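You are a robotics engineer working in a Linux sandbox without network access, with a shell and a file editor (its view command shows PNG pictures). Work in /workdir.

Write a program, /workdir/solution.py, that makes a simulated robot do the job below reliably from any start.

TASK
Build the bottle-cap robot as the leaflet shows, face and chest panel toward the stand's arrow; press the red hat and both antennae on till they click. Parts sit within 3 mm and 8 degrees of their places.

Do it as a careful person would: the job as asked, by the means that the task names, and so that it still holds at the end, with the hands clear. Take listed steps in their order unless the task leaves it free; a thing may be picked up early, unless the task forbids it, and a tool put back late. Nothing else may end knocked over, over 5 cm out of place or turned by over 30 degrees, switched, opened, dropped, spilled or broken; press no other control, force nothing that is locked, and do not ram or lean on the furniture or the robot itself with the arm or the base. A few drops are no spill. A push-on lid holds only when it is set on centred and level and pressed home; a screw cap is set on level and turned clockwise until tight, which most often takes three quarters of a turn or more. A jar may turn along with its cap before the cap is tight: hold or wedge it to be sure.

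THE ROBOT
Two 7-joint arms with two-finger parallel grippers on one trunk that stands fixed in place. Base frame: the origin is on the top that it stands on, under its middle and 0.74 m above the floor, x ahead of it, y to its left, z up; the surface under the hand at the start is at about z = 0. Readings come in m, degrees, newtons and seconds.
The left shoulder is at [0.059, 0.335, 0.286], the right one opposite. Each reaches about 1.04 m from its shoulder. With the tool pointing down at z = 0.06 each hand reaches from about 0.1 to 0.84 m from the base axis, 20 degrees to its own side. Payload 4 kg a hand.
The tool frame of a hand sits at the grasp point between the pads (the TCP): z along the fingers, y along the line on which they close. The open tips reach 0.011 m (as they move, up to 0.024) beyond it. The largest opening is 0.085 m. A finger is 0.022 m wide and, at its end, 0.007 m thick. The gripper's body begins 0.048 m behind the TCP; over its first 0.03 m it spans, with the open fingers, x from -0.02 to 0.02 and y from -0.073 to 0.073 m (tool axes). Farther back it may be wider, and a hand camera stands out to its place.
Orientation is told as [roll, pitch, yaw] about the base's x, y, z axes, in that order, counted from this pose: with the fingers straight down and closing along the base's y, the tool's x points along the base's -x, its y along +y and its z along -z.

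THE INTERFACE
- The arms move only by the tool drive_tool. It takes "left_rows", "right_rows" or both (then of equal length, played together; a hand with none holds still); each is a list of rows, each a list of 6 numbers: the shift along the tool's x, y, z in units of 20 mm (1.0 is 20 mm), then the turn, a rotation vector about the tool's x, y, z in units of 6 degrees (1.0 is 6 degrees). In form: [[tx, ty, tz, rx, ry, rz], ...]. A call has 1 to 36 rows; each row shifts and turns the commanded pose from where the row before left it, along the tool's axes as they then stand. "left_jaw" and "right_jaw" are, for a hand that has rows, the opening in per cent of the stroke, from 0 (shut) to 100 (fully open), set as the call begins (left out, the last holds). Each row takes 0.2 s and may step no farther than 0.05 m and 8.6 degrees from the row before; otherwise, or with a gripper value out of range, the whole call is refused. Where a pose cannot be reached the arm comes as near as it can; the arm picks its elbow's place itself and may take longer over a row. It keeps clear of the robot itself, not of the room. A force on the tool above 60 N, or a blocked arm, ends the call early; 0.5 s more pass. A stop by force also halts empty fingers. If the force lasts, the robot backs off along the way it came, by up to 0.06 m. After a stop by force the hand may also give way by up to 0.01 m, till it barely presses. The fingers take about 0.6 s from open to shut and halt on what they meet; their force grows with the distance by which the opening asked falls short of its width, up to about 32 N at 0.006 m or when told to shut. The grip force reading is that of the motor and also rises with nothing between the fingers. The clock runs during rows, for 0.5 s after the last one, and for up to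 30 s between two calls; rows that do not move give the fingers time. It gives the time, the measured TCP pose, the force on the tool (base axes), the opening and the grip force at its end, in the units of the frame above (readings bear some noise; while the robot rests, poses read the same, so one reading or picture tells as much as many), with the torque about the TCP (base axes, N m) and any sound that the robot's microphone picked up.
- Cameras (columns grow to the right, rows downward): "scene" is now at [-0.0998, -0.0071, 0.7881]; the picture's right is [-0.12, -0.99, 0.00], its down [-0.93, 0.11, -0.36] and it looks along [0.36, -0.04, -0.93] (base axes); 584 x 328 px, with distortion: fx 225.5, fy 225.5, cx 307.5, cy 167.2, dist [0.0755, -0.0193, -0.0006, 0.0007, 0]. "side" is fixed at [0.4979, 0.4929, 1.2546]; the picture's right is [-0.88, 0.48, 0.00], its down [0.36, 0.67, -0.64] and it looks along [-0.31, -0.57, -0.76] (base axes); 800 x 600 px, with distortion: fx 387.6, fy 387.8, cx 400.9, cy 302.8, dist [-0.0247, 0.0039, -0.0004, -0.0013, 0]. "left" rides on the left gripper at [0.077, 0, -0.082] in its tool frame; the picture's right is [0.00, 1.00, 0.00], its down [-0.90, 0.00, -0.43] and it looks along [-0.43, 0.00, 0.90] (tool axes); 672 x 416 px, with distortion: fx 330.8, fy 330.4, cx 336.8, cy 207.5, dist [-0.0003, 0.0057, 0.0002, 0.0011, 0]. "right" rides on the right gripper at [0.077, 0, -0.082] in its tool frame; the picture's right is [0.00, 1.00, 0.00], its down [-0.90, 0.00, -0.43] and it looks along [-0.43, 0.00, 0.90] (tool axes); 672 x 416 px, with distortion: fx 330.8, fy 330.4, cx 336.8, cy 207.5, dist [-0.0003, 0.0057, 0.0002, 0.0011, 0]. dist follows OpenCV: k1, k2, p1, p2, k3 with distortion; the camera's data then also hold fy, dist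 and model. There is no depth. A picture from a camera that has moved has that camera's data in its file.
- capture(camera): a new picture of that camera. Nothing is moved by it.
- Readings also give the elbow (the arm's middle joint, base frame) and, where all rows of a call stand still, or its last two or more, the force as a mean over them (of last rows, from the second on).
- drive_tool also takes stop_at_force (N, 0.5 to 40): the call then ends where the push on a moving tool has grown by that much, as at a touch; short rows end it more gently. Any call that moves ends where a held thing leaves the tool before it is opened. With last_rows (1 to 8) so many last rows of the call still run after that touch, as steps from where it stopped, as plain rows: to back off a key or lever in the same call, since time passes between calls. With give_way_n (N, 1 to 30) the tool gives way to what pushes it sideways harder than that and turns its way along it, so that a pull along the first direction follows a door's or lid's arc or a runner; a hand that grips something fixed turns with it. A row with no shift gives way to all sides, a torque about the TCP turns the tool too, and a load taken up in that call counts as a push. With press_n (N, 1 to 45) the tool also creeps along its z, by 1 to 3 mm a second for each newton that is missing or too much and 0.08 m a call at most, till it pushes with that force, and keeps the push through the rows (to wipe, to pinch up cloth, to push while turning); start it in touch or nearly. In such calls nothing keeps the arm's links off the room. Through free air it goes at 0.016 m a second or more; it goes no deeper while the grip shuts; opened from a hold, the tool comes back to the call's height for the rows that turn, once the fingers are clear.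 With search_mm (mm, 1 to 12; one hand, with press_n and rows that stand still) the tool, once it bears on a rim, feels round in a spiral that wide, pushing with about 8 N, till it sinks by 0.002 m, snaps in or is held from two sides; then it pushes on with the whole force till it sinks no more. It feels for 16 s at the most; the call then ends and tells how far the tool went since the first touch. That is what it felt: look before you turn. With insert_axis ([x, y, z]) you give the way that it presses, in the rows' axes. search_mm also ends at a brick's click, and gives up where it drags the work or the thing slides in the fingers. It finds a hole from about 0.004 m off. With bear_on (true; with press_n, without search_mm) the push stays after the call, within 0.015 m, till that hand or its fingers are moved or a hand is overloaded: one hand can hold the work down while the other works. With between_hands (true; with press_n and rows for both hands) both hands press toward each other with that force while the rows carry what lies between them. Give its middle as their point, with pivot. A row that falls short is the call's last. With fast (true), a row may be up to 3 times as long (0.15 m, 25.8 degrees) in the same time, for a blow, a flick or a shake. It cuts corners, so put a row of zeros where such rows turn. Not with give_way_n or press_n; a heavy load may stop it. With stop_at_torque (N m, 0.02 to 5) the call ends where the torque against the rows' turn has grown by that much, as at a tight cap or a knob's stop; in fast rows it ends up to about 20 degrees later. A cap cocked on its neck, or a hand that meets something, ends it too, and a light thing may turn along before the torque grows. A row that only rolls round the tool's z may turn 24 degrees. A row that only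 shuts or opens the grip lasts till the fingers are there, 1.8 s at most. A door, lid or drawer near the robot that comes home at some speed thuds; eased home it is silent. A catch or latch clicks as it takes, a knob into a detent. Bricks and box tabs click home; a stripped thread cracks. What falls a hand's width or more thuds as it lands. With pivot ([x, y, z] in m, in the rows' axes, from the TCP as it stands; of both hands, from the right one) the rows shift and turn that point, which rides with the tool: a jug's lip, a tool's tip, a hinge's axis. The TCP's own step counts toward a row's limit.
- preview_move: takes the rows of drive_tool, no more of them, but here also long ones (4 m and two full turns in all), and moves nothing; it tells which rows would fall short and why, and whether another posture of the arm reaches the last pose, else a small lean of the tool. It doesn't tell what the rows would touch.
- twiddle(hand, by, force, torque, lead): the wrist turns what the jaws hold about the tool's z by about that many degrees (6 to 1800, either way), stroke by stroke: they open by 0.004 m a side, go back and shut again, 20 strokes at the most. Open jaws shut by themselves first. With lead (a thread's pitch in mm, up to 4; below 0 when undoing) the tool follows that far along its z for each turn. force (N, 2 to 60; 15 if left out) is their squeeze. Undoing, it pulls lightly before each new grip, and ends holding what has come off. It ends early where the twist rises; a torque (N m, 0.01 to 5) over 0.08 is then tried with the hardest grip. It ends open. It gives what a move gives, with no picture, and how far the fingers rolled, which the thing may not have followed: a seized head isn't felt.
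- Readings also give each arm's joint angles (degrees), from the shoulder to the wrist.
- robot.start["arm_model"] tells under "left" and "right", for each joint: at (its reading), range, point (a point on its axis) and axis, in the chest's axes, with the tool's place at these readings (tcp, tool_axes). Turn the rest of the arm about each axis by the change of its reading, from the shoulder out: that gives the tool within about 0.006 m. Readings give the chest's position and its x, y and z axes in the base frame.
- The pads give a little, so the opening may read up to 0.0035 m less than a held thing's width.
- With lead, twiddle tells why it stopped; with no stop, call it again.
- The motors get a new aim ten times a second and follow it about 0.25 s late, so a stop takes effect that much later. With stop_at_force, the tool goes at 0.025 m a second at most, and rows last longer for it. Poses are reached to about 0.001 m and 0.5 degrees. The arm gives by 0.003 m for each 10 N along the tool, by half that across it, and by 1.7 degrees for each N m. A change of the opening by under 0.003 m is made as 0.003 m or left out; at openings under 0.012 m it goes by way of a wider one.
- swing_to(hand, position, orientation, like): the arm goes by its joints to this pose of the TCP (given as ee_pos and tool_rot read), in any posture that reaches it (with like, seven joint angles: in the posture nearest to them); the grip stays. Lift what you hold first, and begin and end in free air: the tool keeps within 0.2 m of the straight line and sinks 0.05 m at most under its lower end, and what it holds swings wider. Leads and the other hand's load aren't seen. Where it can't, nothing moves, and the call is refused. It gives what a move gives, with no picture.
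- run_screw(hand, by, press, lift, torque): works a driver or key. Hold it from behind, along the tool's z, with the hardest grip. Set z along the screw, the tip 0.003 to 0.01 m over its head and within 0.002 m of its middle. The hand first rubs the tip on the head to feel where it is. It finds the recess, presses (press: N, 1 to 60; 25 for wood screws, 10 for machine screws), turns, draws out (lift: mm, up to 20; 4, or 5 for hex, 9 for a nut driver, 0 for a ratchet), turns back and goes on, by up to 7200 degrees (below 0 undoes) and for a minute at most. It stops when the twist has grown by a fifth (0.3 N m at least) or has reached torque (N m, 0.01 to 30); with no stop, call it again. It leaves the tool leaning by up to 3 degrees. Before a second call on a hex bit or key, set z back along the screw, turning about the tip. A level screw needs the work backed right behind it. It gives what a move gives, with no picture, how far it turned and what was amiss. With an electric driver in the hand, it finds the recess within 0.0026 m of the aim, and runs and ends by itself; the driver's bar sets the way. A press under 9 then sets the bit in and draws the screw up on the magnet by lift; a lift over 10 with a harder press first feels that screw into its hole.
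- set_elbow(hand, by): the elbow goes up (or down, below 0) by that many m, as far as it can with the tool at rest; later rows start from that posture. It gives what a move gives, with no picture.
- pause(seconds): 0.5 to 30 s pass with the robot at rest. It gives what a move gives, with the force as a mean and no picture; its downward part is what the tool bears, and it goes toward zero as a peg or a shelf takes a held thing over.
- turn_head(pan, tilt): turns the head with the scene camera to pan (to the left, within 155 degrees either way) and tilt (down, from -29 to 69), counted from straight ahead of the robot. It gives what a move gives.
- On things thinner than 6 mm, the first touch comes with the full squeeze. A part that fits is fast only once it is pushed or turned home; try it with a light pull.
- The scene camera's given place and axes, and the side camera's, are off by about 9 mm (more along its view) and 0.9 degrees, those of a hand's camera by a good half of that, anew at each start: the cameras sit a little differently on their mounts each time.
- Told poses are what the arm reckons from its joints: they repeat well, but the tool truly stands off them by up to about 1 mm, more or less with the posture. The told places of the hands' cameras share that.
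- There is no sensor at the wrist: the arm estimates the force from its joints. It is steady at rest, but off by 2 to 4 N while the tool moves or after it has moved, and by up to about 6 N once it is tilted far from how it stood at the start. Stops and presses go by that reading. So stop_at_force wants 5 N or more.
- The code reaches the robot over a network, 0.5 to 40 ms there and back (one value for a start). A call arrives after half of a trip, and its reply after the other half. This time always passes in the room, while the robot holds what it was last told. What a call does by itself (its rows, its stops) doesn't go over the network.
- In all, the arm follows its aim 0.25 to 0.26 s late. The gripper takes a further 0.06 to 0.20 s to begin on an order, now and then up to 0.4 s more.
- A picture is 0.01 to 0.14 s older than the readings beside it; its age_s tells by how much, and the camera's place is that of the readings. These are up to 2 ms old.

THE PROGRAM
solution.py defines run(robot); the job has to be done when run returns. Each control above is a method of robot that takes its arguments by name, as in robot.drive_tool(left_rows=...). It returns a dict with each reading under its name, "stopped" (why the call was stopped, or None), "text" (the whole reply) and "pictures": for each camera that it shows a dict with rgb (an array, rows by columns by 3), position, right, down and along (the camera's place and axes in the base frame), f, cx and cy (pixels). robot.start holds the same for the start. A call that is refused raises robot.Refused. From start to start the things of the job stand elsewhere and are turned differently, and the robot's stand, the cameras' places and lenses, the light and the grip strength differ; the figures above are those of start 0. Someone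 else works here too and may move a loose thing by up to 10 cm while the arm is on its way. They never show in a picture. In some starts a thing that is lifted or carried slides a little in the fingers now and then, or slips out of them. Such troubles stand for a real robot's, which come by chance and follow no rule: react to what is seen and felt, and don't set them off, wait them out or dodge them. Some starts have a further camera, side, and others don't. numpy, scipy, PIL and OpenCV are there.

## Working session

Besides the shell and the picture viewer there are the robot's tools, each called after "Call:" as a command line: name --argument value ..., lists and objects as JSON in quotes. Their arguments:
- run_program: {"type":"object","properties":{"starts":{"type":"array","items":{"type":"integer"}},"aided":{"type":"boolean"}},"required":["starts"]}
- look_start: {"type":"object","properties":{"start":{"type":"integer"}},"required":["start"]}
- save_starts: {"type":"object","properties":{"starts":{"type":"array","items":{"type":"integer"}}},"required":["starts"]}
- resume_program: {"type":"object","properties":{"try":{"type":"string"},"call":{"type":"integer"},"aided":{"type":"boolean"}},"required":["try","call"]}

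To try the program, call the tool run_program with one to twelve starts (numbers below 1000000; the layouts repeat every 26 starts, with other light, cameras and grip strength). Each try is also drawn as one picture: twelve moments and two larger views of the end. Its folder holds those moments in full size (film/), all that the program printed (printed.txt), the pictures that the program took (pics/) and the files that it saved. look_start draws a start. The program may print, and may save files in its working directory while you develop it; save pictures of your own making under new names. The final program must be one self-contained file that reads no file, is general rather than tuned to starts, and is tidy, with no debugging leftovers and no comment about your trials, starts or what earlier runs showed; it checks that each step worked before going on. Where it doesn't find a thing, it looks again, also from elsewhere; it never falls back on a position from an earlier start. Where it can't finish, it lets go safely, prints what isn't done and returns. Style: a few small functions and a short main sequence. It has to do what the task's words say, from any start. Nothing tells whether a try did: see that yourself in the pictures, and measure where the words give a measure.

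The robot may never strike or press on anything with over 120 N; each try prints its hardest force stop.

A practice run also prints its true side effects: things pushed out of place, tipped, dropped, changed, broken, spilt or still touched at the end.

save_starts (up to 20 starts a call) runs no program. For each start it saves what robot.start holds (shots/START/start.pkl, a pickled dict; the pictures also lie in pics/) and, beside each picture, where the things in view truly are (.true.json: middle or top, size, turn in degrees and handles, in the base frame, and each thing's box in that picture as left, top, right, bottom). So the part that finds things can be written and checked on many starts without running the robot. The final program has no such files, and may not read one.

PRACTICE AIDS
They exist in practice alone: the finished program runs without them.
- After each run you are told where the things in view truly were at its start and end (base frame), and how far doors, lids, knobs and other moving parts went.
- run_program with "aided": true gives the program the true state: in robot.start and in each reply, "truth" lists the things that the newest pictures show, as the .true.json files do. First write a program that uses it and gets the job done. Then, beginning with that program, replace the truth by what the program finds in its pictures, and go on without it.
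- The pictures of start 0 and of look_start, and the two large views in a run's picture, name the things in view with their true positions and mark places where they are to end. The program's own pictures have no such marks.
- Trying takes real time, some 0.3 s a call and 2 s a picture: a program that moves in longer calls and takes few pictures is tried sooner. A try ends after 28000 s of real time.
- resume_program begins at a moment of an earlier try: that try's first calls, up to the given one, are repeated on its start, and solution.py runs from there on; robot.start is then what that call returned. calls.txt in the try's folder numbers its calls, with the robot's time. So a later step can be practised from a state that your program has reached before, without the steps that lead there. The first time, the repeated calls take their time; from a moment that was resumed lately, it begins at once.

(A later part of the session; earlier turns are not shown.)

```bash
cd /workdir && wc -l src/*.py && cat src/a_geometry.py src/b_parts.py
```

```text
  174 src/a_geometry.py
  177 src/b_parts.py
  276 src/c_vision.py
  134 src/d_arm.py
  288 src/e_bench.py
  120 src/f_plan.py
  276 src/g_job.py
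   84 src/z_dev.py
 1529 total
"""Builds the bottle-cap robot on its stand, in the order of the leaflet.

Things are found by fitting their outlines to the pictures of the hand cameras. Each part is
measured in the fingers, together with its seat, just before it goes on, and looked at afterwards.
Lengths are in mm and angles in degrees; a pose is a 4 x 4 matrix in the base frame.
"""
import copy
from collections import namedtuple
from dataclasses import dataclass
from functools import lru_cache
from itertools import chain, product

import cv2
import numpy as np
from numpy.linalg import inv, norm
from scipy.spatial import ConvexHull
from scipy.spatial.transform import Rotation


class Snag(Exception):
    """An attempt went wrong; the step may be tried again."""


class Lost(Exception):
    """The job cannot go on."""


# ---------------------------------------------------------------- geometry

def shift(x=0, y=0, z=0):
    pose = np.eye(4)
    pose[:3, 3] = x, y, z
    return pose


def turn(axes, angles):
    pose = np.eye(4)
    pose[:3, :3] = Rotation.from_euler(axes, angles, degrees=True).as_matrix()
    return pose


def twist(change):
    """The pose for a small shift and a rotation vector, six numbers in all."""
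    pose = shift(*change[:3])
    pose[:3, :3] = cv2.Rodrigues(np.radians(change[3:]))[0]
    return pose


def apply(pose, points):
    return np.asarray(points) @ pose[:3, :3].T + pose[:3, 3]


def raised(pose, height):
    return shift(z=height) @ pose


def between(a, b):
    """The rotation vector that turns pose a into pose b, in a's axes."""
    return Rotation.from_matrix(a[:3, :3].T @ b[:3, :3]).as_rotvec(degrees=True)


def unit(vectors):
    return vectors / np.maximum(norm(vectors, axis=-1, keepdims=True), 1e-12)


def ramp(value, zero, one):
    return np.clip((value - zero) / (one - zero), 0, 1)


def lathe(*profile, x=0, y=0, sides=24):
    """Corners of a round solid from (radius, height) pairs."""
    angles = np.arange(sides) * 2 * np.pi / sides
    ring = np.c_[np.cos(angles), np.sin(angles)] * 2 / (1 + np.cos(np.pi / sides))
    return np.vstack([np.c_[ring * radius + (x, y), np.full(sides, z)] for radius, z in profile])


def slab(width, depth, bottom, top, corner=0, x=0, y=0):
    """Corners of a box whose upright edges may be rounded."""
    arc = np.radians(np.linspace(0, 90, 7))
    quarter = np.c_[width / 2 - corner + corner * np.cos(arc), depth / 2 - corner + corner * np.sin(arc)]
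    return np.array([[x + a * u, y + b * v, z] for (u, v), a, b, z in product(quarter, (1, -1), (1, -1), (bottom, top))])


def mark(outline, z):
    """A flat mark or hole, seen only from above."""
    outline = np.asarray(outline, float)[:, :2]
    return np.vstack([np.c_[outline, np.full(len(outline), z + 0.02)], [*outline.mean(0), z + 0.1]])


def disc(radius, z, x=0, y=0):
    return mark(lathe((radius, 0), x=x, y=y, sides=16), z)


def dowel(bottom, top, x=0):
    return lathe((3, bottom), (3, top - 3), (1.8, top - 0.4), x=x, sides=12)


def edge_samples(hull, pitch):
    """Rows of point, direction, the normals of both faces and length, along a hull's edges."""
    normals = hull.equations[:, :3]
    for face, (triangle, neighbours) in enumerate(zip(hull.simplices, hull.neighbors)):
        for corner, other in enumerate(neighbours):
            if other > face and normals[face] @ normals[other] < 1 - 1e-7:
                a, b = hull.points[np.delete(triangle, corner)]
                count = max(1, round(norm(b - a) / pitch))
                for part in (np.arange(count) + 0.5) / count:
                    yield [*(a + part * (b - a)), *unit(b - a), *normals[face], *normals[other], norm(b - a) / count]


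class Shape:
    """A rigid form made of (colour, corners) convex solids; those of colour None aren't looked for."""

    def __init__(self, *solids, pitch=2.5):
        hulls = [ConvexHull(corners) for _, corners in solids]
        boxes = [np.c_[np.r_[np.eye(3), -np.eye(3)], np.r_[-hull.max_bound, hull.min_bound]] for hull in hulls]
        planes = [np.unique(np.r_[hull.equations, box].round(6), axis=0) for hull, box in zip(hulls, boxes)]
        self.planes = np.vstack(planes)
        self.first_plane = np.cumsum([0] + [len(p) for p in planes[:-1]])
        edges = [np.array(list(edge_samples(hull, pitch))) for hull in hulls]
        counts = [len(e) for e in edges]
        self.points, self.along, self.face_a, self.face_b, self.length = np.split(np.vstack(edges), [3, 6, 9, 12], axis=1)
        self.colour = np.repeat([colour or '' for colour, _ in solids], counts)
        self.corners = np.vstack([hull.points[hull.vertices] for hull in hulls])
        skin = np.vstack([self.corners, self.points])
        self.skin = skin[np.unique(np.round(skin / 2), axis=0, return_index=True)[1]]
        self.low, self.high = self.corners.min(0), self.corners.max(0)
        self.middle, self.radius = (self.low + self.high) / 2, norm(self.high - self.low) / 2

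    def hides(self, eye, points, grow):
        """Which of the points the shape, grown by so much, hides from the eye."""
        rate = (points - eye) @ self.planes[:, :3].T + 1e-12
        crossing = (grow - self.planes[:, :3] @ eye - self.planes[:, 3]) / rate
        enter = np.maximum.reduceat(np.where(rate < 0, crossing, 0), self.first_plane, axis=1)
        leave = np.minimum.reduceat(np.where(rate > 0, crossing, 1), self.first_plane, axis=1)
        return (np.minimum(leave, 1) - np.maximum(enter, 0) > 0.004).any(1)

    def outline(self, eye):
        """The edge samples that the eye sees, and which of them lie on a silhouette."""
        a, b = (((eye - self.points) * face).sum(1) > 0 for face in (self.face_a, self.face_b))
        sharp = (self.face_a * self.face_b).sum(1) < 0.5
        seen = np.flatnonzero(((a != b) | (a & sharp)) & (self.colour != ''))
        seen = seen[~self.hides(eye, self.points[seen], -0.03)]
        return seen, (a != b)[seen]


class Placed:
    """A shape at a pose."""

    def __init__(self, shape, pose):
        self.shape, self.pose, self.back = shape, pose, inv(pose)
        self.middle, self.skin = apply(pose, shape.middle), apply(pose, shape.skin)
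        corners = apply(pose, shape.corners)
        self.low, self.high = corners.min(0), corners.max(0)

    def distance(self, points, far):
        """The least distance of points from the shape (below 0 inside it), but at most far."""
        shape, points = self.shape, apply(self.back, points)
        points = points[(abs(points - shape.middle) < shape.high - shape.middle + far).all(1)]
        over = points @ shape.planes[:, :3].T + shape.planes[:, 3]
        return np.maximum.reduceat(over, shape.first_plane, axis=1).min(initial=far)


def clearance(shapes, obstacles, far=20, touch=-np.inf):
    """The least distance between two lists of placed shapes, but at most far; the search ends at touch."""
    low, high = np.array([o.low for o in obstacles]), np.array([o.high for o in obstacles])
    for shape in shapes:
        for near in np.flatnonzero(((low < shape.high + far) & (high > shape.low - far)).all(1)):
            other = obstacles[near]
            far = min(far, other.distance(shape.skin, max(far, 0)), shape.distance(other.skin, max(far, 0)))
            if far <= touch:
                return far
    return far


# ---------------------------------------------------------------- the hand and the kit

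def blank(*solids, pitch=8):
    """A shape that only has to be kept clear of."""
    return Shape(*[(None, corners) for corners in solids], pitch=pitch)


def fingertip(opening):
    """How far the tips reach beyond the tool point."""
    return np.sqrt(54 ** 2 - (opening - 13) ** 2 / 4) - 29.8


@lru_cache(maxsize=None)
def fingers(opening):
    pad, tip = opening / 2, fingertip(opening)
    finger = [(pad, tip), (pad + 7, tip), (pad + 13, tip - 11), (pad + 15, tip - 40), (pad, tip - 40)]
    links = [(pad + 2, tip - 42), (pad + 20, tip - 38), (pad + 34, tip - 48), (50 + pad / 2, -58), (50 + pad / 2, -85), (8, -48), (8, -85)]
    solids = [np.array([[x, side * y, z] for x in (-half, half) for y, z in profile])
              for half, profile in ((11, finger), (19, links)) for side in (1, -1)]
    return blank(*solids, pitch=6)


PALM = blank(slab(40, 70, -85, -48), slab(24, 40, -125, -75, x=-44), slab(39, 46, -118, -72, x=81), slab(50, 96, -175, -118, x=58))
WRIST = blank(lathe((38, -78), (48, -160), (48, -360), sides=12), pitch=16)
SIGHT = (-0.6, 0, 0.8)   # from the camera to the fingertips
Grip = namedtuple('Grip', 'pose width cost')   # the tool's pose in the part's frame


def poor_view(tool):
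    """A cost for the camera's not looking down on what is in the fingers."""
    return ramp(tool[2, :3] @ SIGHT, -0.8, 0)


def grips(width, angle, tip_x, tip_z, cost):
    """The grips, camera to either side, with the tool tilted by angle from the part's downward axis."""
    tools = [shift(tip_x, 0, tip_z) @ turn('xzy', (180, camera, -angle)) @ shift(z=-fingertip(width)) for camera in (0, 180)]
    return [Grip(tool, width, cost + poor_view(tool)) for tool in tools]


def side_on(found):
    """Favours the grips in which the camera sees the far end of a long part."""
    return [grip._replace(cost=grip.cost + 4 * ramp(-grip.pose[2, :3] @ SIGHT, 0.81, 0.95)) for grip in found]


def top_grips(width, lowest, cost=0):
    """Grips from above, the fingers' lowest corner at the given height."""
    return [g for angle in (0, 15, 25, 35) for g in grips(width, angle, min(angle, 5), lowest + 11 * np.sin(np.radians(angle)), cost + angle / 20)]


def both_ways(found):
    return found + [grip._replace(pose=turn('z', 180) @ grip.pose) for grip in found]


def side_grips(width, height, bite, angles=(45, 60, 75, 90, 105, 120, 135), cost=0):
    """Grips for a lying part: a corner of the pads goes bite past its axis, the contact centred at height."""
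    found = []
    for angle in angles:
        slope = np.radians(min(angle, 180 - angle))
        corner = (min(bite * np.tan(slope), 22 * np.sin(slope)) - bite / np.tan(slope)) / 2
        along = (corner - 11 * np.sin(slope)) * (1 if angle <= 90 else -1)
        found += grips(width, angle, bite - 11 * np.cos(slope), height + along, cost + abs(angle - 45) / 60)
    return found


def end_grips(length):
    """Grips that take a lying part by its two ends, in the middle of the pads or near a corner."""
    across = shift(z=length / 2) @ turn('x', 90)
    return [g._replace(pose=across @ g.pose) for aside in (0, -8, 8) for g in grips(length, 90, 3, aside, 1 + abs(aside) / 16)]


def ball_grips(width, height, angles):
    """Grips for a lying part by a ball on its axis, which comes near the pads' lowest corner."""
    found = []
    for angle in angles:
        sin, cos = np.sin(np.radians(angle)), np.cos(np.radians(angle))
        aside = -7.3 * np.sign(90 - angle) if angle != 90 else 6
        depth = (4.8 - (11 - abs(aside)) * abs(cos)) / sin
        found += grips(width, angle, aside * cos + depth * sin, height + aside * sin - depth * cos, 2.5)
    return found


POKES = [grip._replace(pose=turn('x', lean) @ shift(y=7 * np.sign(lean)) @ grip.pose, cost=abs(lean) / 10)
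         for lean in (0, 20, -20) for grip in grips(0, 0, 0, 0, 0)]   # the shut fingertips, down on a point


@dataclass(eq=False)
class Kind:
    name: str
    shape: Shape
    seeds: list = ()    # (colour, middle, least and greatest area) of patches that give it away
    rests: list = ()    # the poses in which it may lie on the table, the steadiest first
    grips: list = ()
    rescues: list = ()  # further grips, good enough to get it out of a tight spot
    round: bool = False


class Thing(Placed):
    def __init__(self, kind, pose):
        super().__init__(kind.shape, pose)
        self.kind = kind


def lying(tilt, height):
    return shift(z=height) @ turn('y', tilt)


def cap(name, colour, radius, height, lowest):
    shape = Shape((colour, lathe((radius - 0.8, 0), (radius, 1), (radius, height - 1.3), (radius - 1, height - 0.2))),
                  ('hole', disc(3.75, height - 0.2)))
    return Kind(name, shape, [(colour, (0, 0, height / 2), radius ** 2, 8 * radius ** 2)], [shift(), lying(90, radius)],
                top_grips(2 * radius, lowest) + side_grips(2 * radius, height / 2, 9, cost=1), end_grips(height), round=True)


def facing(corners):
    """A mark put on the front (-y) of a part."""
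    return apply(turn('x', 90), corners)


STAND = Kind('stand', Shape(
    (None, slab(124, 80, 0, 15.6, 21.5)), ('green', slab(119.2, 74.9, 16.1, 16.2, 19.5)),
    ('wood', dowel(16.2, 102, -22.1)), ('wood', dowel(16.2, 102, 22.1)),
    ('white', mark([(-4.1, -12), (4.1, -12), (4.1, -22.1), (-4.1, -22.1)], 16.2)),
    ('white', mark([(-11.4, -22.1), (11.4, -22.1), (0, -35.5)], 16.2))),
    [('green', (0, 0, 16), 2500, 11000)], [shift()])
BLOCKS = [slab(side, side, 4, top, x=x, y=-55) for x, side, top in ((-115, 23.3, 28), (-55, 23.3, 28), (0, 15.7, 15.7), (50.5, 15.7, 15.7))]
TRAY = Kind('tray', Shape(('wood', slab(306, 216, 13.4, 13.5, 12)), *[('wood', block) for block in BLOCKS], pitch=4),
            [('wood', (0, 0, 4), 20000, 80000)], [shift()])
WIDE_CAP = cap('wide cap', 'black', 19, 14, 4)
BLUE_LEG = cap('blue leg piece', 'blue', 15, 24, 9)
ORANGE_LEG = cap('orange leg piece', 'orange', 15, 24, 9)
NECK = cap('neck cap', 'purple', 15, 12, 2.5)
BODY = Kind('body', Shape(
    ('yellow', np.vstack([slab(70, 36.2, 0, 60, 1.5), slab(75, 41.2, 2.5, 57.5, 4)])),
    ('wood', slab(132.2, 21.8, 60, 65)), ('wood', dowel(65, 127)),
    ('hole', disc(6.9, 65, -53.2)), ('hole', disc(6.9, 65, 53.2)),
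    ('black', facing(mark(slab(59, 44.2, 0, 1, 4, y=28.4), 20.6)))),
    [('yellow', (0, 0, 35), 700, 7000)], [shift()],
    both_ways(grips(42, 0, 26, 45, 0.5) + grips(42, 15, -14, 45, 0.3) + grips(42, 30, -14, 45, 1.5)))
HEAD = Kind('head', Shape(
    ('white', slab(60.2, 42, 0, 40)), ('spot', disc(3.75, 40)), ('spot', disc(2.75, 40, -22.1)), ('spot', disc(2.75, 40, 22.1))),
    [('white', (0, 0, 30), 1500, 6000), ('spot', (0, 0, 40), 24, 75)], [shift()], both_ways(top_grips(42, 19)))
HAT = Kind('hat', Shape(('red', lathe((11, 0), (8.1, 16.2), (6.9, 17.7)))),
           [('red', (0, 0, 8), 150, 800)], [shift(), lying(100, 10.8)], top_grips(20.5, 2.5) + grips(20.5, 0, 6, 2.5, 0.5) + top_grips(19, 7, cost=1) + side_grips(20, 8, 6, cost=1),
           top_grips(18, 11.5, cost=1) + side_grips(20, 8, 2.5, cost=1) + end_grips(17.7), round=True)
ARM = Kind('arm', Shape(
    ('red', lathe((2.6, 0), (3.6, 1), (5.5, 7.7), (6.05, 15.4))), ('white', lathe((6.05, 15.4), (6.05, 50.2))),
    ('red', lathe((13.8, 50.2), (13.3, 62)))),
    [('red', (0, 0, 56), 200, 1200)], [lying(79.5, 4), lying(105, 29), shift()],
    side_on(top_grips(28, 52) + side_grips(28, 56, 8, (30, 45, 60, 75, 90, 105, 120, 135))),
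    side_grips(28, 56, 3) + side_grips(28, 65, 3, (90,)) + side_grips(28, 47, 3, (90,)) + end_grips(62) + [g for height in (18, 28, 37) for g in side_grips(12, height, 3, cost=1)], round=True)
ANTENNA = Kind('antenna', Shape(
    ('wood', lathe((1.3, 0), (2.1, 1.5), (2.1, 8.5), sides=12)), ('green', lathe((5.8, 8.5), (5.8, 24.6), (2.9, 30.7))),
    ('red', lathe(*[(5.85 * np.sin(a), 35.8 + 5.85 * np.cos(a)) for a in np.linspace(0.15, np.pi - 0.15, 8)], sides=16))),
    [('green', (0, 0, 18), 60, 450)], [lying(90, 5.8), lying(112, 14), lying(68, 0)],
    side_on(side_grips(11.6, 21.5, 4.8, (45,)) + side_grips(11.6, 19, 4.8, cost=0.5) + ball_grips(11.6, 35.8, (45, 60))),
    end_grips(41.6) + [g for height in (12, 19) for g in side_grips(11.6, height, 4, cost=1)] + ball_grips(11.6, 35.8, (75, 90, 105, 120)), round=True)
PLAY = {STAND: (5, 5, 1, 0.01, 0.01, 5), BODY: (2, 2, 0.5, 0.2, 0.2, 2), HEAD: (2, 2, 0.5, 0.2, 0.2, 10)}
FRONT = np.array([[[x, -21, z] for x in range(-24, 25, 3)] for z in range(12, 31, 3)], float)   # on the face, or the chest panel
PARTS = [BODY, HEAD, ARM, WIDE_CAP, BLUE_LEG, ORANGE_LEG, NECK, HAT, ANTENNA]

# A part's seat is given in the frame of its base. It slides there from the height entry and is
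# let go one of drops above the seat.
Step = namedtuple('Step', 'kind base seat entry drops clicks')
DOWELS, ARM_HOLES = (-22.1, 22.1), (-53.2, 53.2)
STEPS = [
    *[Step(WIDE_CAP, STAND, shift(x, 0, 18), 102, (0.5, 6, 12, 16, 22), False) for x in DOWELS],
    *[Step(BLUE_LEG, STAND, shift(x, 0, 32), 102, (0.5, 6, 14), False) for x in DOWELS],
    *[Step(ORANGE_LEG, STAND, shift(x, 0, 56), 102, (0.5, 6, 14), False) for x in DOWELS],
    Step(BODY, STAND, shift(z=80), 102, (0,), False),
    *[Step(ARM, BODY, shift(x, 0, 14.8), 65, (0.5, 4, 9, 15, 22), False) for x in ARM_HOLES],
    Step(NECK, BODY, shift(z=65), 127, (0.5, 4, 10), False),
    Step(HEAD, BODY, shift(z=77), 127, (0,), False),
    Step(HAT, HEAD, shift(z=40), 50, (1.5, 3), True),
    *[Step(ANTENNA, HEAD, shift(x, 0, 31.5), 40, (1.5, 3, 4.5), True) for x in DOWELS],
]
```

```bash
cd /workdir && cat src/c_vision.py
```

```text
# ---------------------------------------------------------------- seeing

HUES = {'red': (0, 12, 0.5), 'orange': (25, 10, 0.55), 'yellow': (46, 8, 0.6), 'green': (125, 28, 0.3),
        'blue': (221, 14, 0.45), 'purple': (277, 20, 0.33), 'wood': (34, 14, 0.22)}   # hue, its spread, least saturation
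Edges = namedtuple('Edges', 'points found normal offset weight size')


def colour_cast(rgb):
    """The colour of the bright, dull surfaces in a picture, at unit brightness."""
    smooth = cv2.blur(rgb.astype(np.float32), (5, 5))
    _, saturation, value = cv2.split(cv2.cvtColor(smooth, cv2.COLOR_RGB2HSV))
    bright = (value >= np.percentile(value, 45)) & (value <= max(245, np.percentile(value, 55)))
    white = np.median(smooth[bright & (saturation <= np.median(saturation[bright]))], axis=0)
    return white / white.max()


def sample(image, pixels):
    pixels = pixels.astype(np.float32)
    return cv2.remap(image, pixels[..., 0], pixels[..., 1], cv2.INTER_LINEAR, borderMode=cv2.BORDER_CONSTANT)


class Shot:
    """A picture of a hand camera, free of distortion and colour cast."""

    def __init__(self, picture, arm):
        self.arm, self.tool = arm, arm.tool
        self.focal, self.centre = np.array([picture['f'], picture['fy']]), np.array([picture['cx'], picture['cy']])
        lens = np.array([[picture['f'], 0, picture['cx']], [0, picture['fy'], picture['cy']], [0, 0, 1]])
        self.size = picture['rgb'].shape[1::-1]
        grid = cv2.initUndistortRectifyMap(lens, np.array(picture['dist'], float), None, lens, self.size, cv2.CV_32FC1)
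        rgb = cv2.remap(picture['rgb'].astype(np.float32), *grid, cv2.INTER_CUBIC, borderMode=cv2.BORDER_REPLICATE)
        rgb /= np.median(arm.casts, axis=0).astype(np.float32)
        self.rgb = rgb / np.float32(np.percentile(rgb.max(2), 75))
        self.hsv = cv2.split(cv2.cvtColor(np.maximum(cv2.GaussianBlur(self.rgb, (0, 0), 0.7), 0.004), cv2.COLOR_RGB2HSV))
        self.maps = {}
        self.hand = [Placed(fingers(round(arm.opening)), arm.tool), *arm.burden(arm.tool)]

    @property
    def camera(self):
        return self.tool @ self.arm.mount

    def in_hand(self):
        """The same picture, with the tool's frame for the world's."""
        shot = copy.copy(self)
        shot.tool, shot.hand = np.eye(4), [Placed(self.hand[0].shape, np.eye(4))]
        return shot

    def pixels(self, points, camera=None):
        seen = apply(inv(self.camera if camera is None else camera), points)
        return seen[..., :2] / np.maximum(seen[..., 2:], 1) * self.focal + self.centre

    def map(self, colour):
        """How much each pixel looks like the colour, from 0 to 1."""
        if colour not in self.maps:
            hue, saturation, value = self.hsv
            if colour in HUES:
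                middle, spread, least = HUES[colour]
                like = ramp(abs((hue - middle + 180) % 360 - 180), spread + 6, spread - 2) * ramp(saturation, least - 0.12, least + 0.03)
            elif colour == 'white':
                like = ramp(saturation, 0.28, 0.12) * ramp(value, 0.25, 0.45)
            elif colour == 'black':
                like = ramp(value, 0.6, 0.35) * ramp(saturation * value / (value + 0.05), 0.38, 0.22)
            elif colour == 'spot':
                like = ramp(value / cv2.dilate(value * self.map('white') + 0.01, np.ones((25, 25))), 0.7, 0.5)
            else:
                like = np.full_like(value, 0.5)
            self.maps[colour] = like
        return self.maps[colour]

    def shows(self, points, others):
        """Which points lie in the picture, hidden neither by the hand nor by the other things."""
        pixels, eye = self.pixels(points), self.camera[:3, 3]
        free = ((pixels > 3) & (pixels < np.subtract(self.size, 4))).all(1)
        rays = unit(points - eye)
        for thing, grow in [(part, 1.5) for part in self.hand] + [(other, 0.5) for other in others]:
            middle = thing.middle - eye
            near = free & (middle @ middle - (rays @ middle) ** 2 < (thing.shape.radius + grow) ** 2)
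            if near.any():
                free[near] = ~thing.shape.hides(apply(thing.back, eye), apply(thing.back, points[near]), grow)
        return free


def expect(shape, pose, shot, others):
    """The outline that a picture should show: its samples, their pixels, outward normals and lengths."""
    index, rim = shape.outline(apply(inv(pose), shot.camera[:3, 3]))
    shown = shot.shows(apply(pose, shape.points[index]), others)
    index, rim = index[shown], rim[shown]
    at, ahead, out = (shot.pixels(apply(pose, shape.points[index] + 0.1 * way))
                      for way in (0, shape.along[index], unit(shape.face_a[index] + shape.face_b[index])))
    normal = unit(ahead - at)[:, ::-1] * (1, -1)
    normal *= np.where(((out - at) * normal).sum(1, keepdims=True) < 0, -1, 1)
    size = np.minimum(norm(ahead - at, axis=1) * shape.length[index, 0] * 10 / 3, 2.5) * np.where(rim, 1, 0.4)
    return index, rim, at, normal, size


def colour_match(colours, shot, pixels):
    """How much each row of pixels looks like that row's colour."""
    like = np.zeros(pixels.shape[:2])
    for colour in set(colours):
        like[colours == colour] = sample(shot.map(colour), pixels[colours == colour])
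    return like


def find_edges(shape, pose, shot, reach, others):
    """Looks across the expected outline, up to reach pixels, for the picture's edges."""
    index, rim, at, normal, size = expect(shape, pose, shot, others)
    if len(index) < 4:
        return None
    steps = np.arange(-reach - 2, reach + 2.1, 0.5)
    lines = at[:, None] + steps[:, None] * normal[:, None]
    profile = sum(sample(shot.rgb, lines + k * normal[:, None, ::-1] * (1, -1)) for k in (-1, 0, 1)) / 3
    slope = norm(profile[:, 5:-3] - profile[:, 3:-5], axis=2)
    like = colour_match(shape.colour[index], shot, lines)
    fitting = (0.15 + like[:, :-8]) * np.where(rim[:, None], 1.25 - like[:, 8:], 0.25 + like[:, 8:])
    peak = np.pad((slope[:, 1:-1] >= slope[:, :-2]) & (slope[:, 1:-1] > slope[:, 2:]), ((0, 0), (1, 1)))
    merit = np.sqrt(slope) * fitting * peak * np.exp(-0.8 * (steps[4:-4] / reach) ** 2)
    rows, best = np.arange(len(index)), np.clip(merit.argmax(1), 1, merit.shape[1] - 2)
    before, top, after = (slope[rows, best + k] for k in (-1, 0, 1))
    offset = steps[4:-4][best] + 0.25 * np.clip((before - after) / np.minimum(before - 2 * top + after, -1e-9), -2, 2)
    weight = ramp(top, 0.015, 0.07) * ramp(fitting[rows, best], 0.1, 0.55) * peak[rows, best]
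    return Edges(shape.points[index], at + offset[:, None] * normal, normal, offset, weight, size)


def misses(edges, pixels, reach):
    """Weighted distances of the pixels from the edges that were found."""
    trust = edges.weight * edges.size / (1 + (3 * edges.offset / reach) ** 2)
    return ((pixels - edges.found) * edges.normal).sum(1) * np.sqrt(trust)


def improve(misfit, guess):
    """One Gauss-Newton step."""
    now = misfit(guess)
    slopes = np.array([misfit(guess + step) - now for step in np.eye(len(guess)) * 1e-4]).T / 1e-4
    return guess - np.linalg.lstsq(slopes, now, rcond=None)[0]


def fit(shape, pose, shots, doubt, others=(), reaches=(8, 6, 4, 3, 2, 2)):
    """Moves a pose onto the pictures.

    doubt tells how far it may be off along and about the world's axes: six numbers, or a row of six for each way.
    """
    middle, ways = shift(*apply(pose, shape.middle)), np.diag(doubt) if np.ndim(doubt) == 1 else doubt
    rest, change = inv(middle) @ pose, np.zeros(len(ways))
    for reach in reaches:
        found = [(shot, find_edges(shape, pose, shot, reach, others)) for shot in shots]

        def misfit(x):
            trial = middle @ twist(x @ ways) @ rest
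            return np.concatenate([x, *[misses(e, shot.pixels(apply(trial, e.points)), reach) for shot, e in found if e]])
        change = improve(misfit, change)
        pose = middle @ twist(change @ ways) @ rest
    return pose


def support(shape, pose, shots, others=()):
    """For each picture, the lengths of outline that it bears out, give or take a pixel or two, and that it should show."""
    lengths = np.zeros((len(shots), 2))
    for row, edges in zip(lengths, (find_edges(shape, pose, shot, 4, others) for shot in shots)):
        if edges:
            pull = edges.normal.T * edges.weight * edges.size * np.exp(-(edges.offset / 3) ** 2)
            rest = edges.offset - edges.normal @ np.linalg.solve(pull @ edges.normal + 2 * np.eye(2), pull @ edges.offset)
            row[:] = edges.size @ (edges.weight * np.exp(-(rest / 1.5) ** 2)), edges.size.sum()
    return lengths


def evidence(lengths):
    borne, due = lengths.sum(0)
    return (borne - 0.4 * due) / np.sqrt(due + 10)


def confirmed(lengths, times=1):
    return ((lengths[:, 0] > 0.45 * lengths[:, 1]) & (lengths[:, 0] > 6)).sum() >= times and evidence(lengths) > 0


def doubt_at_rest(pose):
    """A thing that stands on the table is level; one that lies may lean on something."""
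    return np.array([10, 10, 3, 0.3, 0.3, 15] if abs(pose[2, 2]) > 0.99 else [10, 10, 5, 12, 12, 20])


def patches(shot, colour, height, least, most, others):
    """Middles of the patches of a colour that have the right area if they lie at that height."""
    _, _, stats, middles = cv2.connectedComponentsWithStats((shot.map(colour) > 0.5).astype(np.uint8))
    rays = np.c_[(middles[1:] - shot.centre) / shot.focal, np.ones(len(middles) - 1)] @ shot.camera[:3, :3].T
    depths = (height - shot.camera[2, 3]) / np.minimum(rays[:, 2], -1e-6)
    points = shot.camera[:3, 3] + depths[:, None] * rays
    areas = stats[1:, 4] * depths ** 2 / shot.focal.prod() / norm(rays, axis=1)
    points = points[(least < areas) & (areas < most) & (abs(points[:, :2] - (240, 0)) < (320, 800)).all(1)]
    return points[shot.shows(points, others)]


def likeness(shape, pose, shot, slips):
    """How sharply the colours end at the outline, with the pose shifted by each of the slips."""
    index, rim, at, normal, size = expect(shape, pose, shot, ())
    middle = apply(pose, shape.middle)
    at = at[:, None] + shot.pixels(middle + slips) - shot.pixels(middle)
    across = normal[:, None] * shot.focal[0] * shape.radius / norm(middle - shot.camera[:3, 3])
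    contrast = sum(colour_match(shape.colour[index], shot, at - depth * across) - colour_match(shape.colour[index], shot, at + depth * across)
                   for depth in (0.04, 0.1))
    return (size * rim) @ contrast


def guesses(kind, shot, others):
    """Rough poses of a kind of thing that a picture suggests."""
    steps = np.linspace(-1, 1, 3 if kind.round else 9) * (0.08 if kind.round else 0.25) * kind.shape.radius
    slips = np.array(list(product(steps, steps, [0])))
    for (colour, seed, least, most), rest in product(kind.seeds, kind.rests):
        seed = apply(rest, seed)
        yaws = [0] if kind.round and abs(rest[2, 2]) > 0.99 else range(0, 360, 15 if kind.round else 8)
        for x, y, _ in patches(shot, colour, seed[2] + 2, least, most, others):
            poses = [shift(x, y) @ turn('z', yaw) @ shift(-seed[0], -seed[1], 2) @ rest for yaw in yaws]
            scores = np.array([likeness(kind.shape, pose, shot, slips) for pose in poses])
            which, slip = np.unravel_index(scores.argmax(), scores.shape)
            best = shift(*slips[slip]) @ poses[which]
            yield best
            if not kind.round:
                yield best @ turn('z', 180)


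def pattern(pose, shots, others):
    """Above 0 if the front of the body or head at this pose is patterned, below 0 if it is plain."""
    points, total = apply(pose, FRONT), 0
    for shot in shots:
        sight = apply(inv(pose), shot.camera[:3, 3]) - FRONT.mean((0, 1))
        if sight[1] < 0 and shot.shows(points.reshape(-1, 3), others).mean() > 0.95:
            shades = np.log(abs(sample(shot.rgb, shot.pixels(points))[..., 0]) + 0.02)
            total += -sight[1] ** 3 / norm(sight) ** 7 * (min(abs(np.diff(shades)).mean(), 0.1) - 0.05)
    return total


def face_first(thing, shots, others):
    """The body or head, turned so that the side with the pattern is its front."""
    if thing.kind.round:
        return thing
    return Thing(thing.kind, max((thing.pose, thing.pose @ turn('z', 180)), key=lambda pose: pattern(pose, shots, others)))


def alike(a, b):
    axis = 2 if a.kind.round else 1
    return norm(a.middle - b.middle) < 6 and norm(a.pose[:3, axis] - b.pose[:3, axis]) < 0.25


def detect(kind, shots, others=(), times=2):
    """Things of a kind that at least so many pictures show, each with its evidence."""
    found, tried, plain = [], [], []
    for shot in shots:
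        for pose in guesses(kind, shot, [*others, *plain]):
            guess = Thing(kind, fit(kind.shape, pose, [shot], doubt_at_rest(pose), others, (12, 8, 5, 3)))
            if confirmed(support(kind.shape, guess.pose, [shot], others)) and not any(alike(guess, thing) for thing in tried):
                thing = Thing(kind, fit(kind.shape, guess.pose, shots, doubt_at_rest(pose), others))
                lengths = support(kind.shape, thing.pose, shots, others)
                tried.append(thing)
                if confirmed(lengths, times) and abs(thing.pose[2, 2] - pose[2, 2]) < 0.5:
                    found.append((evidence(lengths), thing))
                    if lengths[:, 0].sum() > 0.62 * lengths[:, 1].sum():
                        plain.append(thing)
    return sorted(found, key=lambda pair: -pair[0])


def calibrate(arm, sightings):
    """Finds how the camera really sits on the hand, from (picture, pose of the stand in it) pairs."""
    stand, mount = sightings[-1][1], arm.mount
    found = [(shot, find_edges(STAND.shape, pose, shot, 2, ())) for shot, pose in sightings]
    doubt = np.array([10, 10, 10, 1, 1, 1] + [30, 30, 1e3, 0.1, 0.1, 10] + [0.4] * 3 * len(found))

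    def misfit(x):
        pose = stand @ twist(x[6:12])
        views = [misses(e, shot.pixels(apply(pose, e.points), shift(*sway) @ shot.tool @ mount @ twist(x[:6])), 2)
                 for (shot, e), sway in zip(found, x[12:].reshape(-1, 3))]
        return np.concatenate([x / doubt, pose[2, :2] / 0.002, [pose[2, 3] / 0.1], *views])
    change = np.zeros(len(doubt))
    for _ in range(4):
        change = improve(misfit, change)
    arm.mount = mount @ twist(change[:6])
    return stand @ twist(change[6:12])
```

```bash
cd /workdir && cat src/g_job.py
```

```text
# ---------------------------------------------------------------- the work

TAPS = [[(0, 0)], *[[(radius * np.cos(a), radius * np.sin(a)) for a in np.arange(6) * np.pi / 3 + radius] for radius in (1.3, 2.5)]]
SLIDES = [np.array([x, 0, z, 0, roll, 0]) for x, z, roll in product((0, -5, 5), (0, -5, 5), (0, -15, 15))]
GRIP_PLAY = np.array([0.3, 0.6, 0.3, 0.3, 0.8, 0.3])


def grip_of(arm):
    return Grip(arm.held.back, arm.width, 0)


def look_closely(bench, arm, thing, shots):
    """The part as fresh pictures show it; the last of them must not tell against it."""
    bench.review(shots, thing.kind)
    for found in bench.loose:
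        if found.kind is thing.kind and alike(found, thing):
            borne, due = support(found.shape, found.pose, shots[-1:], bench.things(found))[0]
            if borne > 0.3 * due - 4:
                return found
            bench.loose.remove(found)
    raise Snag(f'the {thing.kind.name} is not where it was')


def take(bench, plan):
    """Picks a part up, after a close look at it."""
    arm, kind, grip = bench.use(plan.arm), plan.thing.kind, plan.grip
    arm.jaws(plan.take.opening)
    height = plan.thing.high[2] + 12 - bottom(hand(plan.take.tool, grip.width))
    faces = [] if kind.round else bench.circle(arm, plan.thing.middle, 260)
    thing = look_closely(bench, arm, plan.thing, faces + bench.inspect(arm, raised(plan.take.tool, height)))
    places = [(cost + norm(between(pose @ grip.pose, arm.tool)) / 15, pose) for cost, pose in spins(kind, thing.pose)]
    hold = best_hold(bench, arm, grip, places, thing.low[2], thing)
    if hold.cost == np.inf:
        raise Snag(f'there is no room to take the {kind.name} that way')
    if hold.opening != plan.take.opening:
        arm.jaws(hold.opening)
    bench.go(arm, raised(hold.tool, height))
    bench.failed.append(hold.tool)
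    if arm.feel(hold.tool) > 3:
        raise Snag(f'the fingers met something on the way to the {kind.name}')
    arm.jaws(0)
    if abs(arm.opening - grip.width) > 3:
        arm.jaws(hold.opening)
        raise Snag(f'the fingers did not close on the {kind.name}')
    bench.failed.pop()
    bench.loose.remove(thing)
    arm.held, arm.width = Thing(kind, inv(grip.pose)), arm.opening
    bench.rise(arm)


def lay_down(bench, arm, put=None):
    """Puts the held part down on the tray."""
    kind = arm.held.kind
    holds = (best_hold(bench, arm, grip_of(arm), spins(kind, raised(there.pose, 1)), 4) for there in clear_spots(bench, arm.held))
    put = put or next((hold for hold in holds if hold.cost < np.inf), None)
    if not put:
        raise Lost(f'there is no room to put the {kind.name} down')
    bench.go(arm, raised(put.tool, 30))
    arm.feel(put.tool)
    bench.loose += arm.burden(arm.tool)
    arm.jaws(put.opening)
    bench.rise(arm)


def drag(bench, thing):
    """Drags a part out of a tight spot, under the tips of the shut fingers."""
    arm = bench.nearest(thing.middle)[0]
    thing = look_closely(bench, arm, thing, bench.circle(arm, thing.middle, 190))
    bench.loose.remove(thing)
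    cost, *way = way_out(bench, thing)
    bench.loose.append(thing)
    if cost == np.inf:
        raise Lost(f'the {thing.kind.name} lies where the fingers cannot get at it')
    arm, tool, stroke, bench.loose[-1] = way
    bench.go(bench.use(arm), raised(tool, 30))
    arm.jaws(0)
    arm.feel(raised(tool, -6))
    arm.push(shift(*stroke) @ raised(arm.tool, -2), 10)
    bench.rise(arm)


def fetch(bench, step):
    """Gets a part into a hand, in a grip that can set it on; gives the arm."""
    for _ in range(6):
        things, places = bench.find(step.kind), seats(step, bench.seat(step))
        plan = best_plan(bench, [plan for thing in things for plan in takes(bench, thing, step.kind.grips)], places)
        detour = by_cost(way_round(bench, thing, places) for thing in things)[0] if plan.cost > FAIR_COST else NO_PLAN
        if plan.cost < detour.cost:
            take(bench, plan)
            return plan.arm
        if detour.cost == np.inf:
            drag(bench, things[0])
        else:
            take(bench, detour)
            lay_down(bench, detour.arm, detour.put)
    raise Lost(f'the {step.kind.name} does not come to lie well')


def measure_held(arm, shots):
    """Finds how the part lies in the fingers; it may have slid."""
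    shots, kind, found = [shot.in_hand() for shot in shots], arm.held.kind, []
    pads = shift(z=fingertip(arm.width) - 6)
    for slide in SLIDES:
        pose = fit(kind.shape, pads @ twist(slide) @ inv(pads) @ arm.held.pose, shots, GRIP_PLAY, (), (12, 8, 5, 3, 2, 2))
        borne, due = support(kind.shape, pose, shots).sum(0)
        if borne > 0.3 * due:
            found.append((-borne * (1 if slide.any() else 1.25), pose))
        if borne > 0.6 * due and not slide.any():
            break
    if not found:
        raise Snag(f'the {kind.name} is not to be made out in the fingers')
    arm.held = Thing(kind, by_cost(found)[0][1])


def over_seat(bench, arm, step):
    """The tool pose that would have the held part in its seat, spun no more than need be."""
    seat = bench.seat(step)
    if step.kind.round:
        now = inv(seat) @ arm.tool @ arm.held.pose
        seat = seat @ turn('z', np.degrees(np.arctan2(now[1, 0] - now[0, 1], now[0, 0] + now[1, 1])))
    return seat @ arm.held.back


def thread(bench, arm, step, above):
    """Gets the held part started on its dowel or in its hole; gives the tool pose that would seat it."""
    entry = step.entry - step.seat[2, 3]
    for taps in TAPS:
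        shots = bench.inspect(arm, above)
        if step.base not in bench.locate(shots):
            bench.relocate()
            raise Snag(f'the {step.base.name} is not where it was')
        measure_held(arm, shots)
        home = over_seat(bench, arm, step)
        bench.go(arm, raised(home, entry + 10))
        for x, y in taps:
            arm.glide(shift(x, y, entry + 3) @ home, 25)
            if arm.push(shift(x, y, entry - 6) @ home, 12, stop_at_force=14) < 3.5:
                return shift(x, y) @ home
            arm.glide(shift(x, y, entry + 3) @ home, 25)
        above = raised(home, entry + 14)
    raise Snag(f'the {step.kind.name} does not go on')


def press(arm, force):
    """Bears down in small steps, staying over the same spot, till there is a click or the force is reached."""
    spot = arm.tool
    while not arm.clicked and arm.load < force and spot[2, 3] - arm.aim[2, 3] < force:
        arm.push(shift(*spot[:2, 3] - arm.tool[:2, 3], -2) @ arm.aim, 10)
    arm.push(raised(spot, arm.tool[2, 3] - spot[2, 3]), 20)


def press_top(bench, step):
    """Presses a part home with the tips of the shut fingers; gives the arm."""
    places = spins(step.kind, raised(bench.seat(step), step.kind.shape.high[2] + 8))
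    arm, hold = best_arm(bench, POKES, places)
    bench.go(bench.use(arm), raised(hold.tool, 30))
    arm.jaws(0)
    arm.clicked = False
    arm.feel(raised(hold.tool, -9))
    press(arm, 50)
    arm.glide(raised(hold.tool, 20), 60)
    arm.jaws(60)
    if not arm.clicked:
        raise Snag(f'the {step.kind.name} does not click')
    return arm


def set_on(bench, step):
    """Fetches a part, sets it in its place and lets go; gives the arm."""
    arm = next((arm for arm in bench.arms if arm.held), None) or fetch(bench, step)
    hold = best_hold(bench, arm, grip_of(arm), seats(step, bench.seat(step)), 0)
    if hold.cost == np.inf:
        lay_down(bench, arm)
        raise Snag(f'the {step.kind.name} cannot be set on as it is held')
    drop = (inv(bench.seat(step)) @ hold.tool @ arm.held.pose)[2, 3]
    height = step.entry - step.seat[2, 3] + 14
    arm.clicked = False
    bench.failed.append(hold.tool)
    home = thread(bench, arm, step, raised(hold.tool, height - drop))
    bench.failed.pop()
    if step.clicks:
        press(arm, 20)
    else:
        arm.feel(raised(home, drop))
    arm.jaws(hold.opening)
    arm.push(raised(home, height), 60)
    return arm


def in_place(bench, step, shots, thing=None):
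    """Whether pictures show a part in its seat."""
    shape, seat, others = step.kind.shape, bench.seat(step), bench.things(thing)
    pose = fit(shape, seat, shots, np.array([2, 2, 1, 1, 1, 5]), others)
    off, lean = norm(apply(pose, shape.middle) - apply(seat, shape.middle)), norm(between(seat, pose)[:2])
    borne, due = support(shape, pose, shots, others).sum(0)
    return borne > 0.3 * due + 3 and off < 3 and lean < 8


def sits(bench, arm, step):
    """Looks whether the part has come to sit; if need be, from more sides."""
    shots = [arm.look()] + bench.peek(arm, arm.tool, 1)
    for yaw in (180, 90, 270, None):
        bench.locate(shots)
        if in_place(bench, step, shots):
            return True
        shots += bench.view(arm, bench.seat(step)[:3, 3], 200, yaw) if yaw else []
    bench.last_seen[step.kind] = bench.built[0].middle
    return False


def persist(action, bench, *details):
    """Tries something again where it goes wrong, the hands drawn back in between."""
    for _ in range(8):
        try:
            return action(bench, *details)
        except Snag as snag:
            reason = snag
            for arm in bench.arms:
                bench.rise(arm)
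    raise Lost(reason)


def do(bench, step):
    """One step of the leaflet."""
    for _ in range(4):
        arm = persist(set_on, bench, step)
        if persist(sits, bench, arm, step):
            if not step.clicks or arm.clicked or persist(sits, bench, persist(press_top, bench, step), step):
                bench.built.append(Thing(step.kind, bench.seat(step)))
                return
    raise Lost(f'the {step.kind.name} does not stay in its place')


def square_head(bench):
    """Looks whether the head, which is free on its dowel, faces the way of the arrow, and turns it if not."""
    index = [thing.kind for thing in bench.built].index(HEAD)
    shots = bench.circle(bench.nearest(bench.built[index].middle)[0], bench.built[index].middle, 220)
    bench.locate(shots)
    head = bench.built[index]
    error = between(face_first(head, shots, bench.things(head)).pose, bench.built[0].pose)[2]
    if abs(error) > 4:
        arm, hold = best_arm(bench, HEAD.grips, [(0, head.pose)], head)
        bench.use(arm).jaws(hold.opening)
        bench.go(arm, raised(hold.tool, 70))
        if arm.feel(hold.tool) < 3:
            arm.jaws(0)
            bench.move_built(index, head.pose @ turn('z', np.clip(error, -45, 45)))
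            arm.push(bench.built[index].pose @ head.back @ arm.aim, 10)
            arm.jaws(hold.opening)
        raise Snag('the head does not face the way of the arrow')


def withdraw(bench):
    """Puts down what is still held and parks the arms."""
    for arm in bench.arms:
        bench.rise(arm)
        if arm.held:
            lay_down(bench, arm)
    for arm in bench.arms:
        bench.use(arm)


def run(robot):
    bench = Bench(robot)
    try:
        bench.survey()
        for step in STEPS:
            do(bench, step)
        persist(square_head, bench)
    except (Snag, Lost) as reason:
        left_out = [step.kind.name for step in STEPS[max(0, len(bench.built) - 1):]]
        print(f'Not finished: {reason}. Parts not set on: {", ".join(left_out) or "none"}.')
    try:
        persist(withdraw, bench)
    except Lost as reason:
        print(f'The hands are not clear: {reason}.')
```

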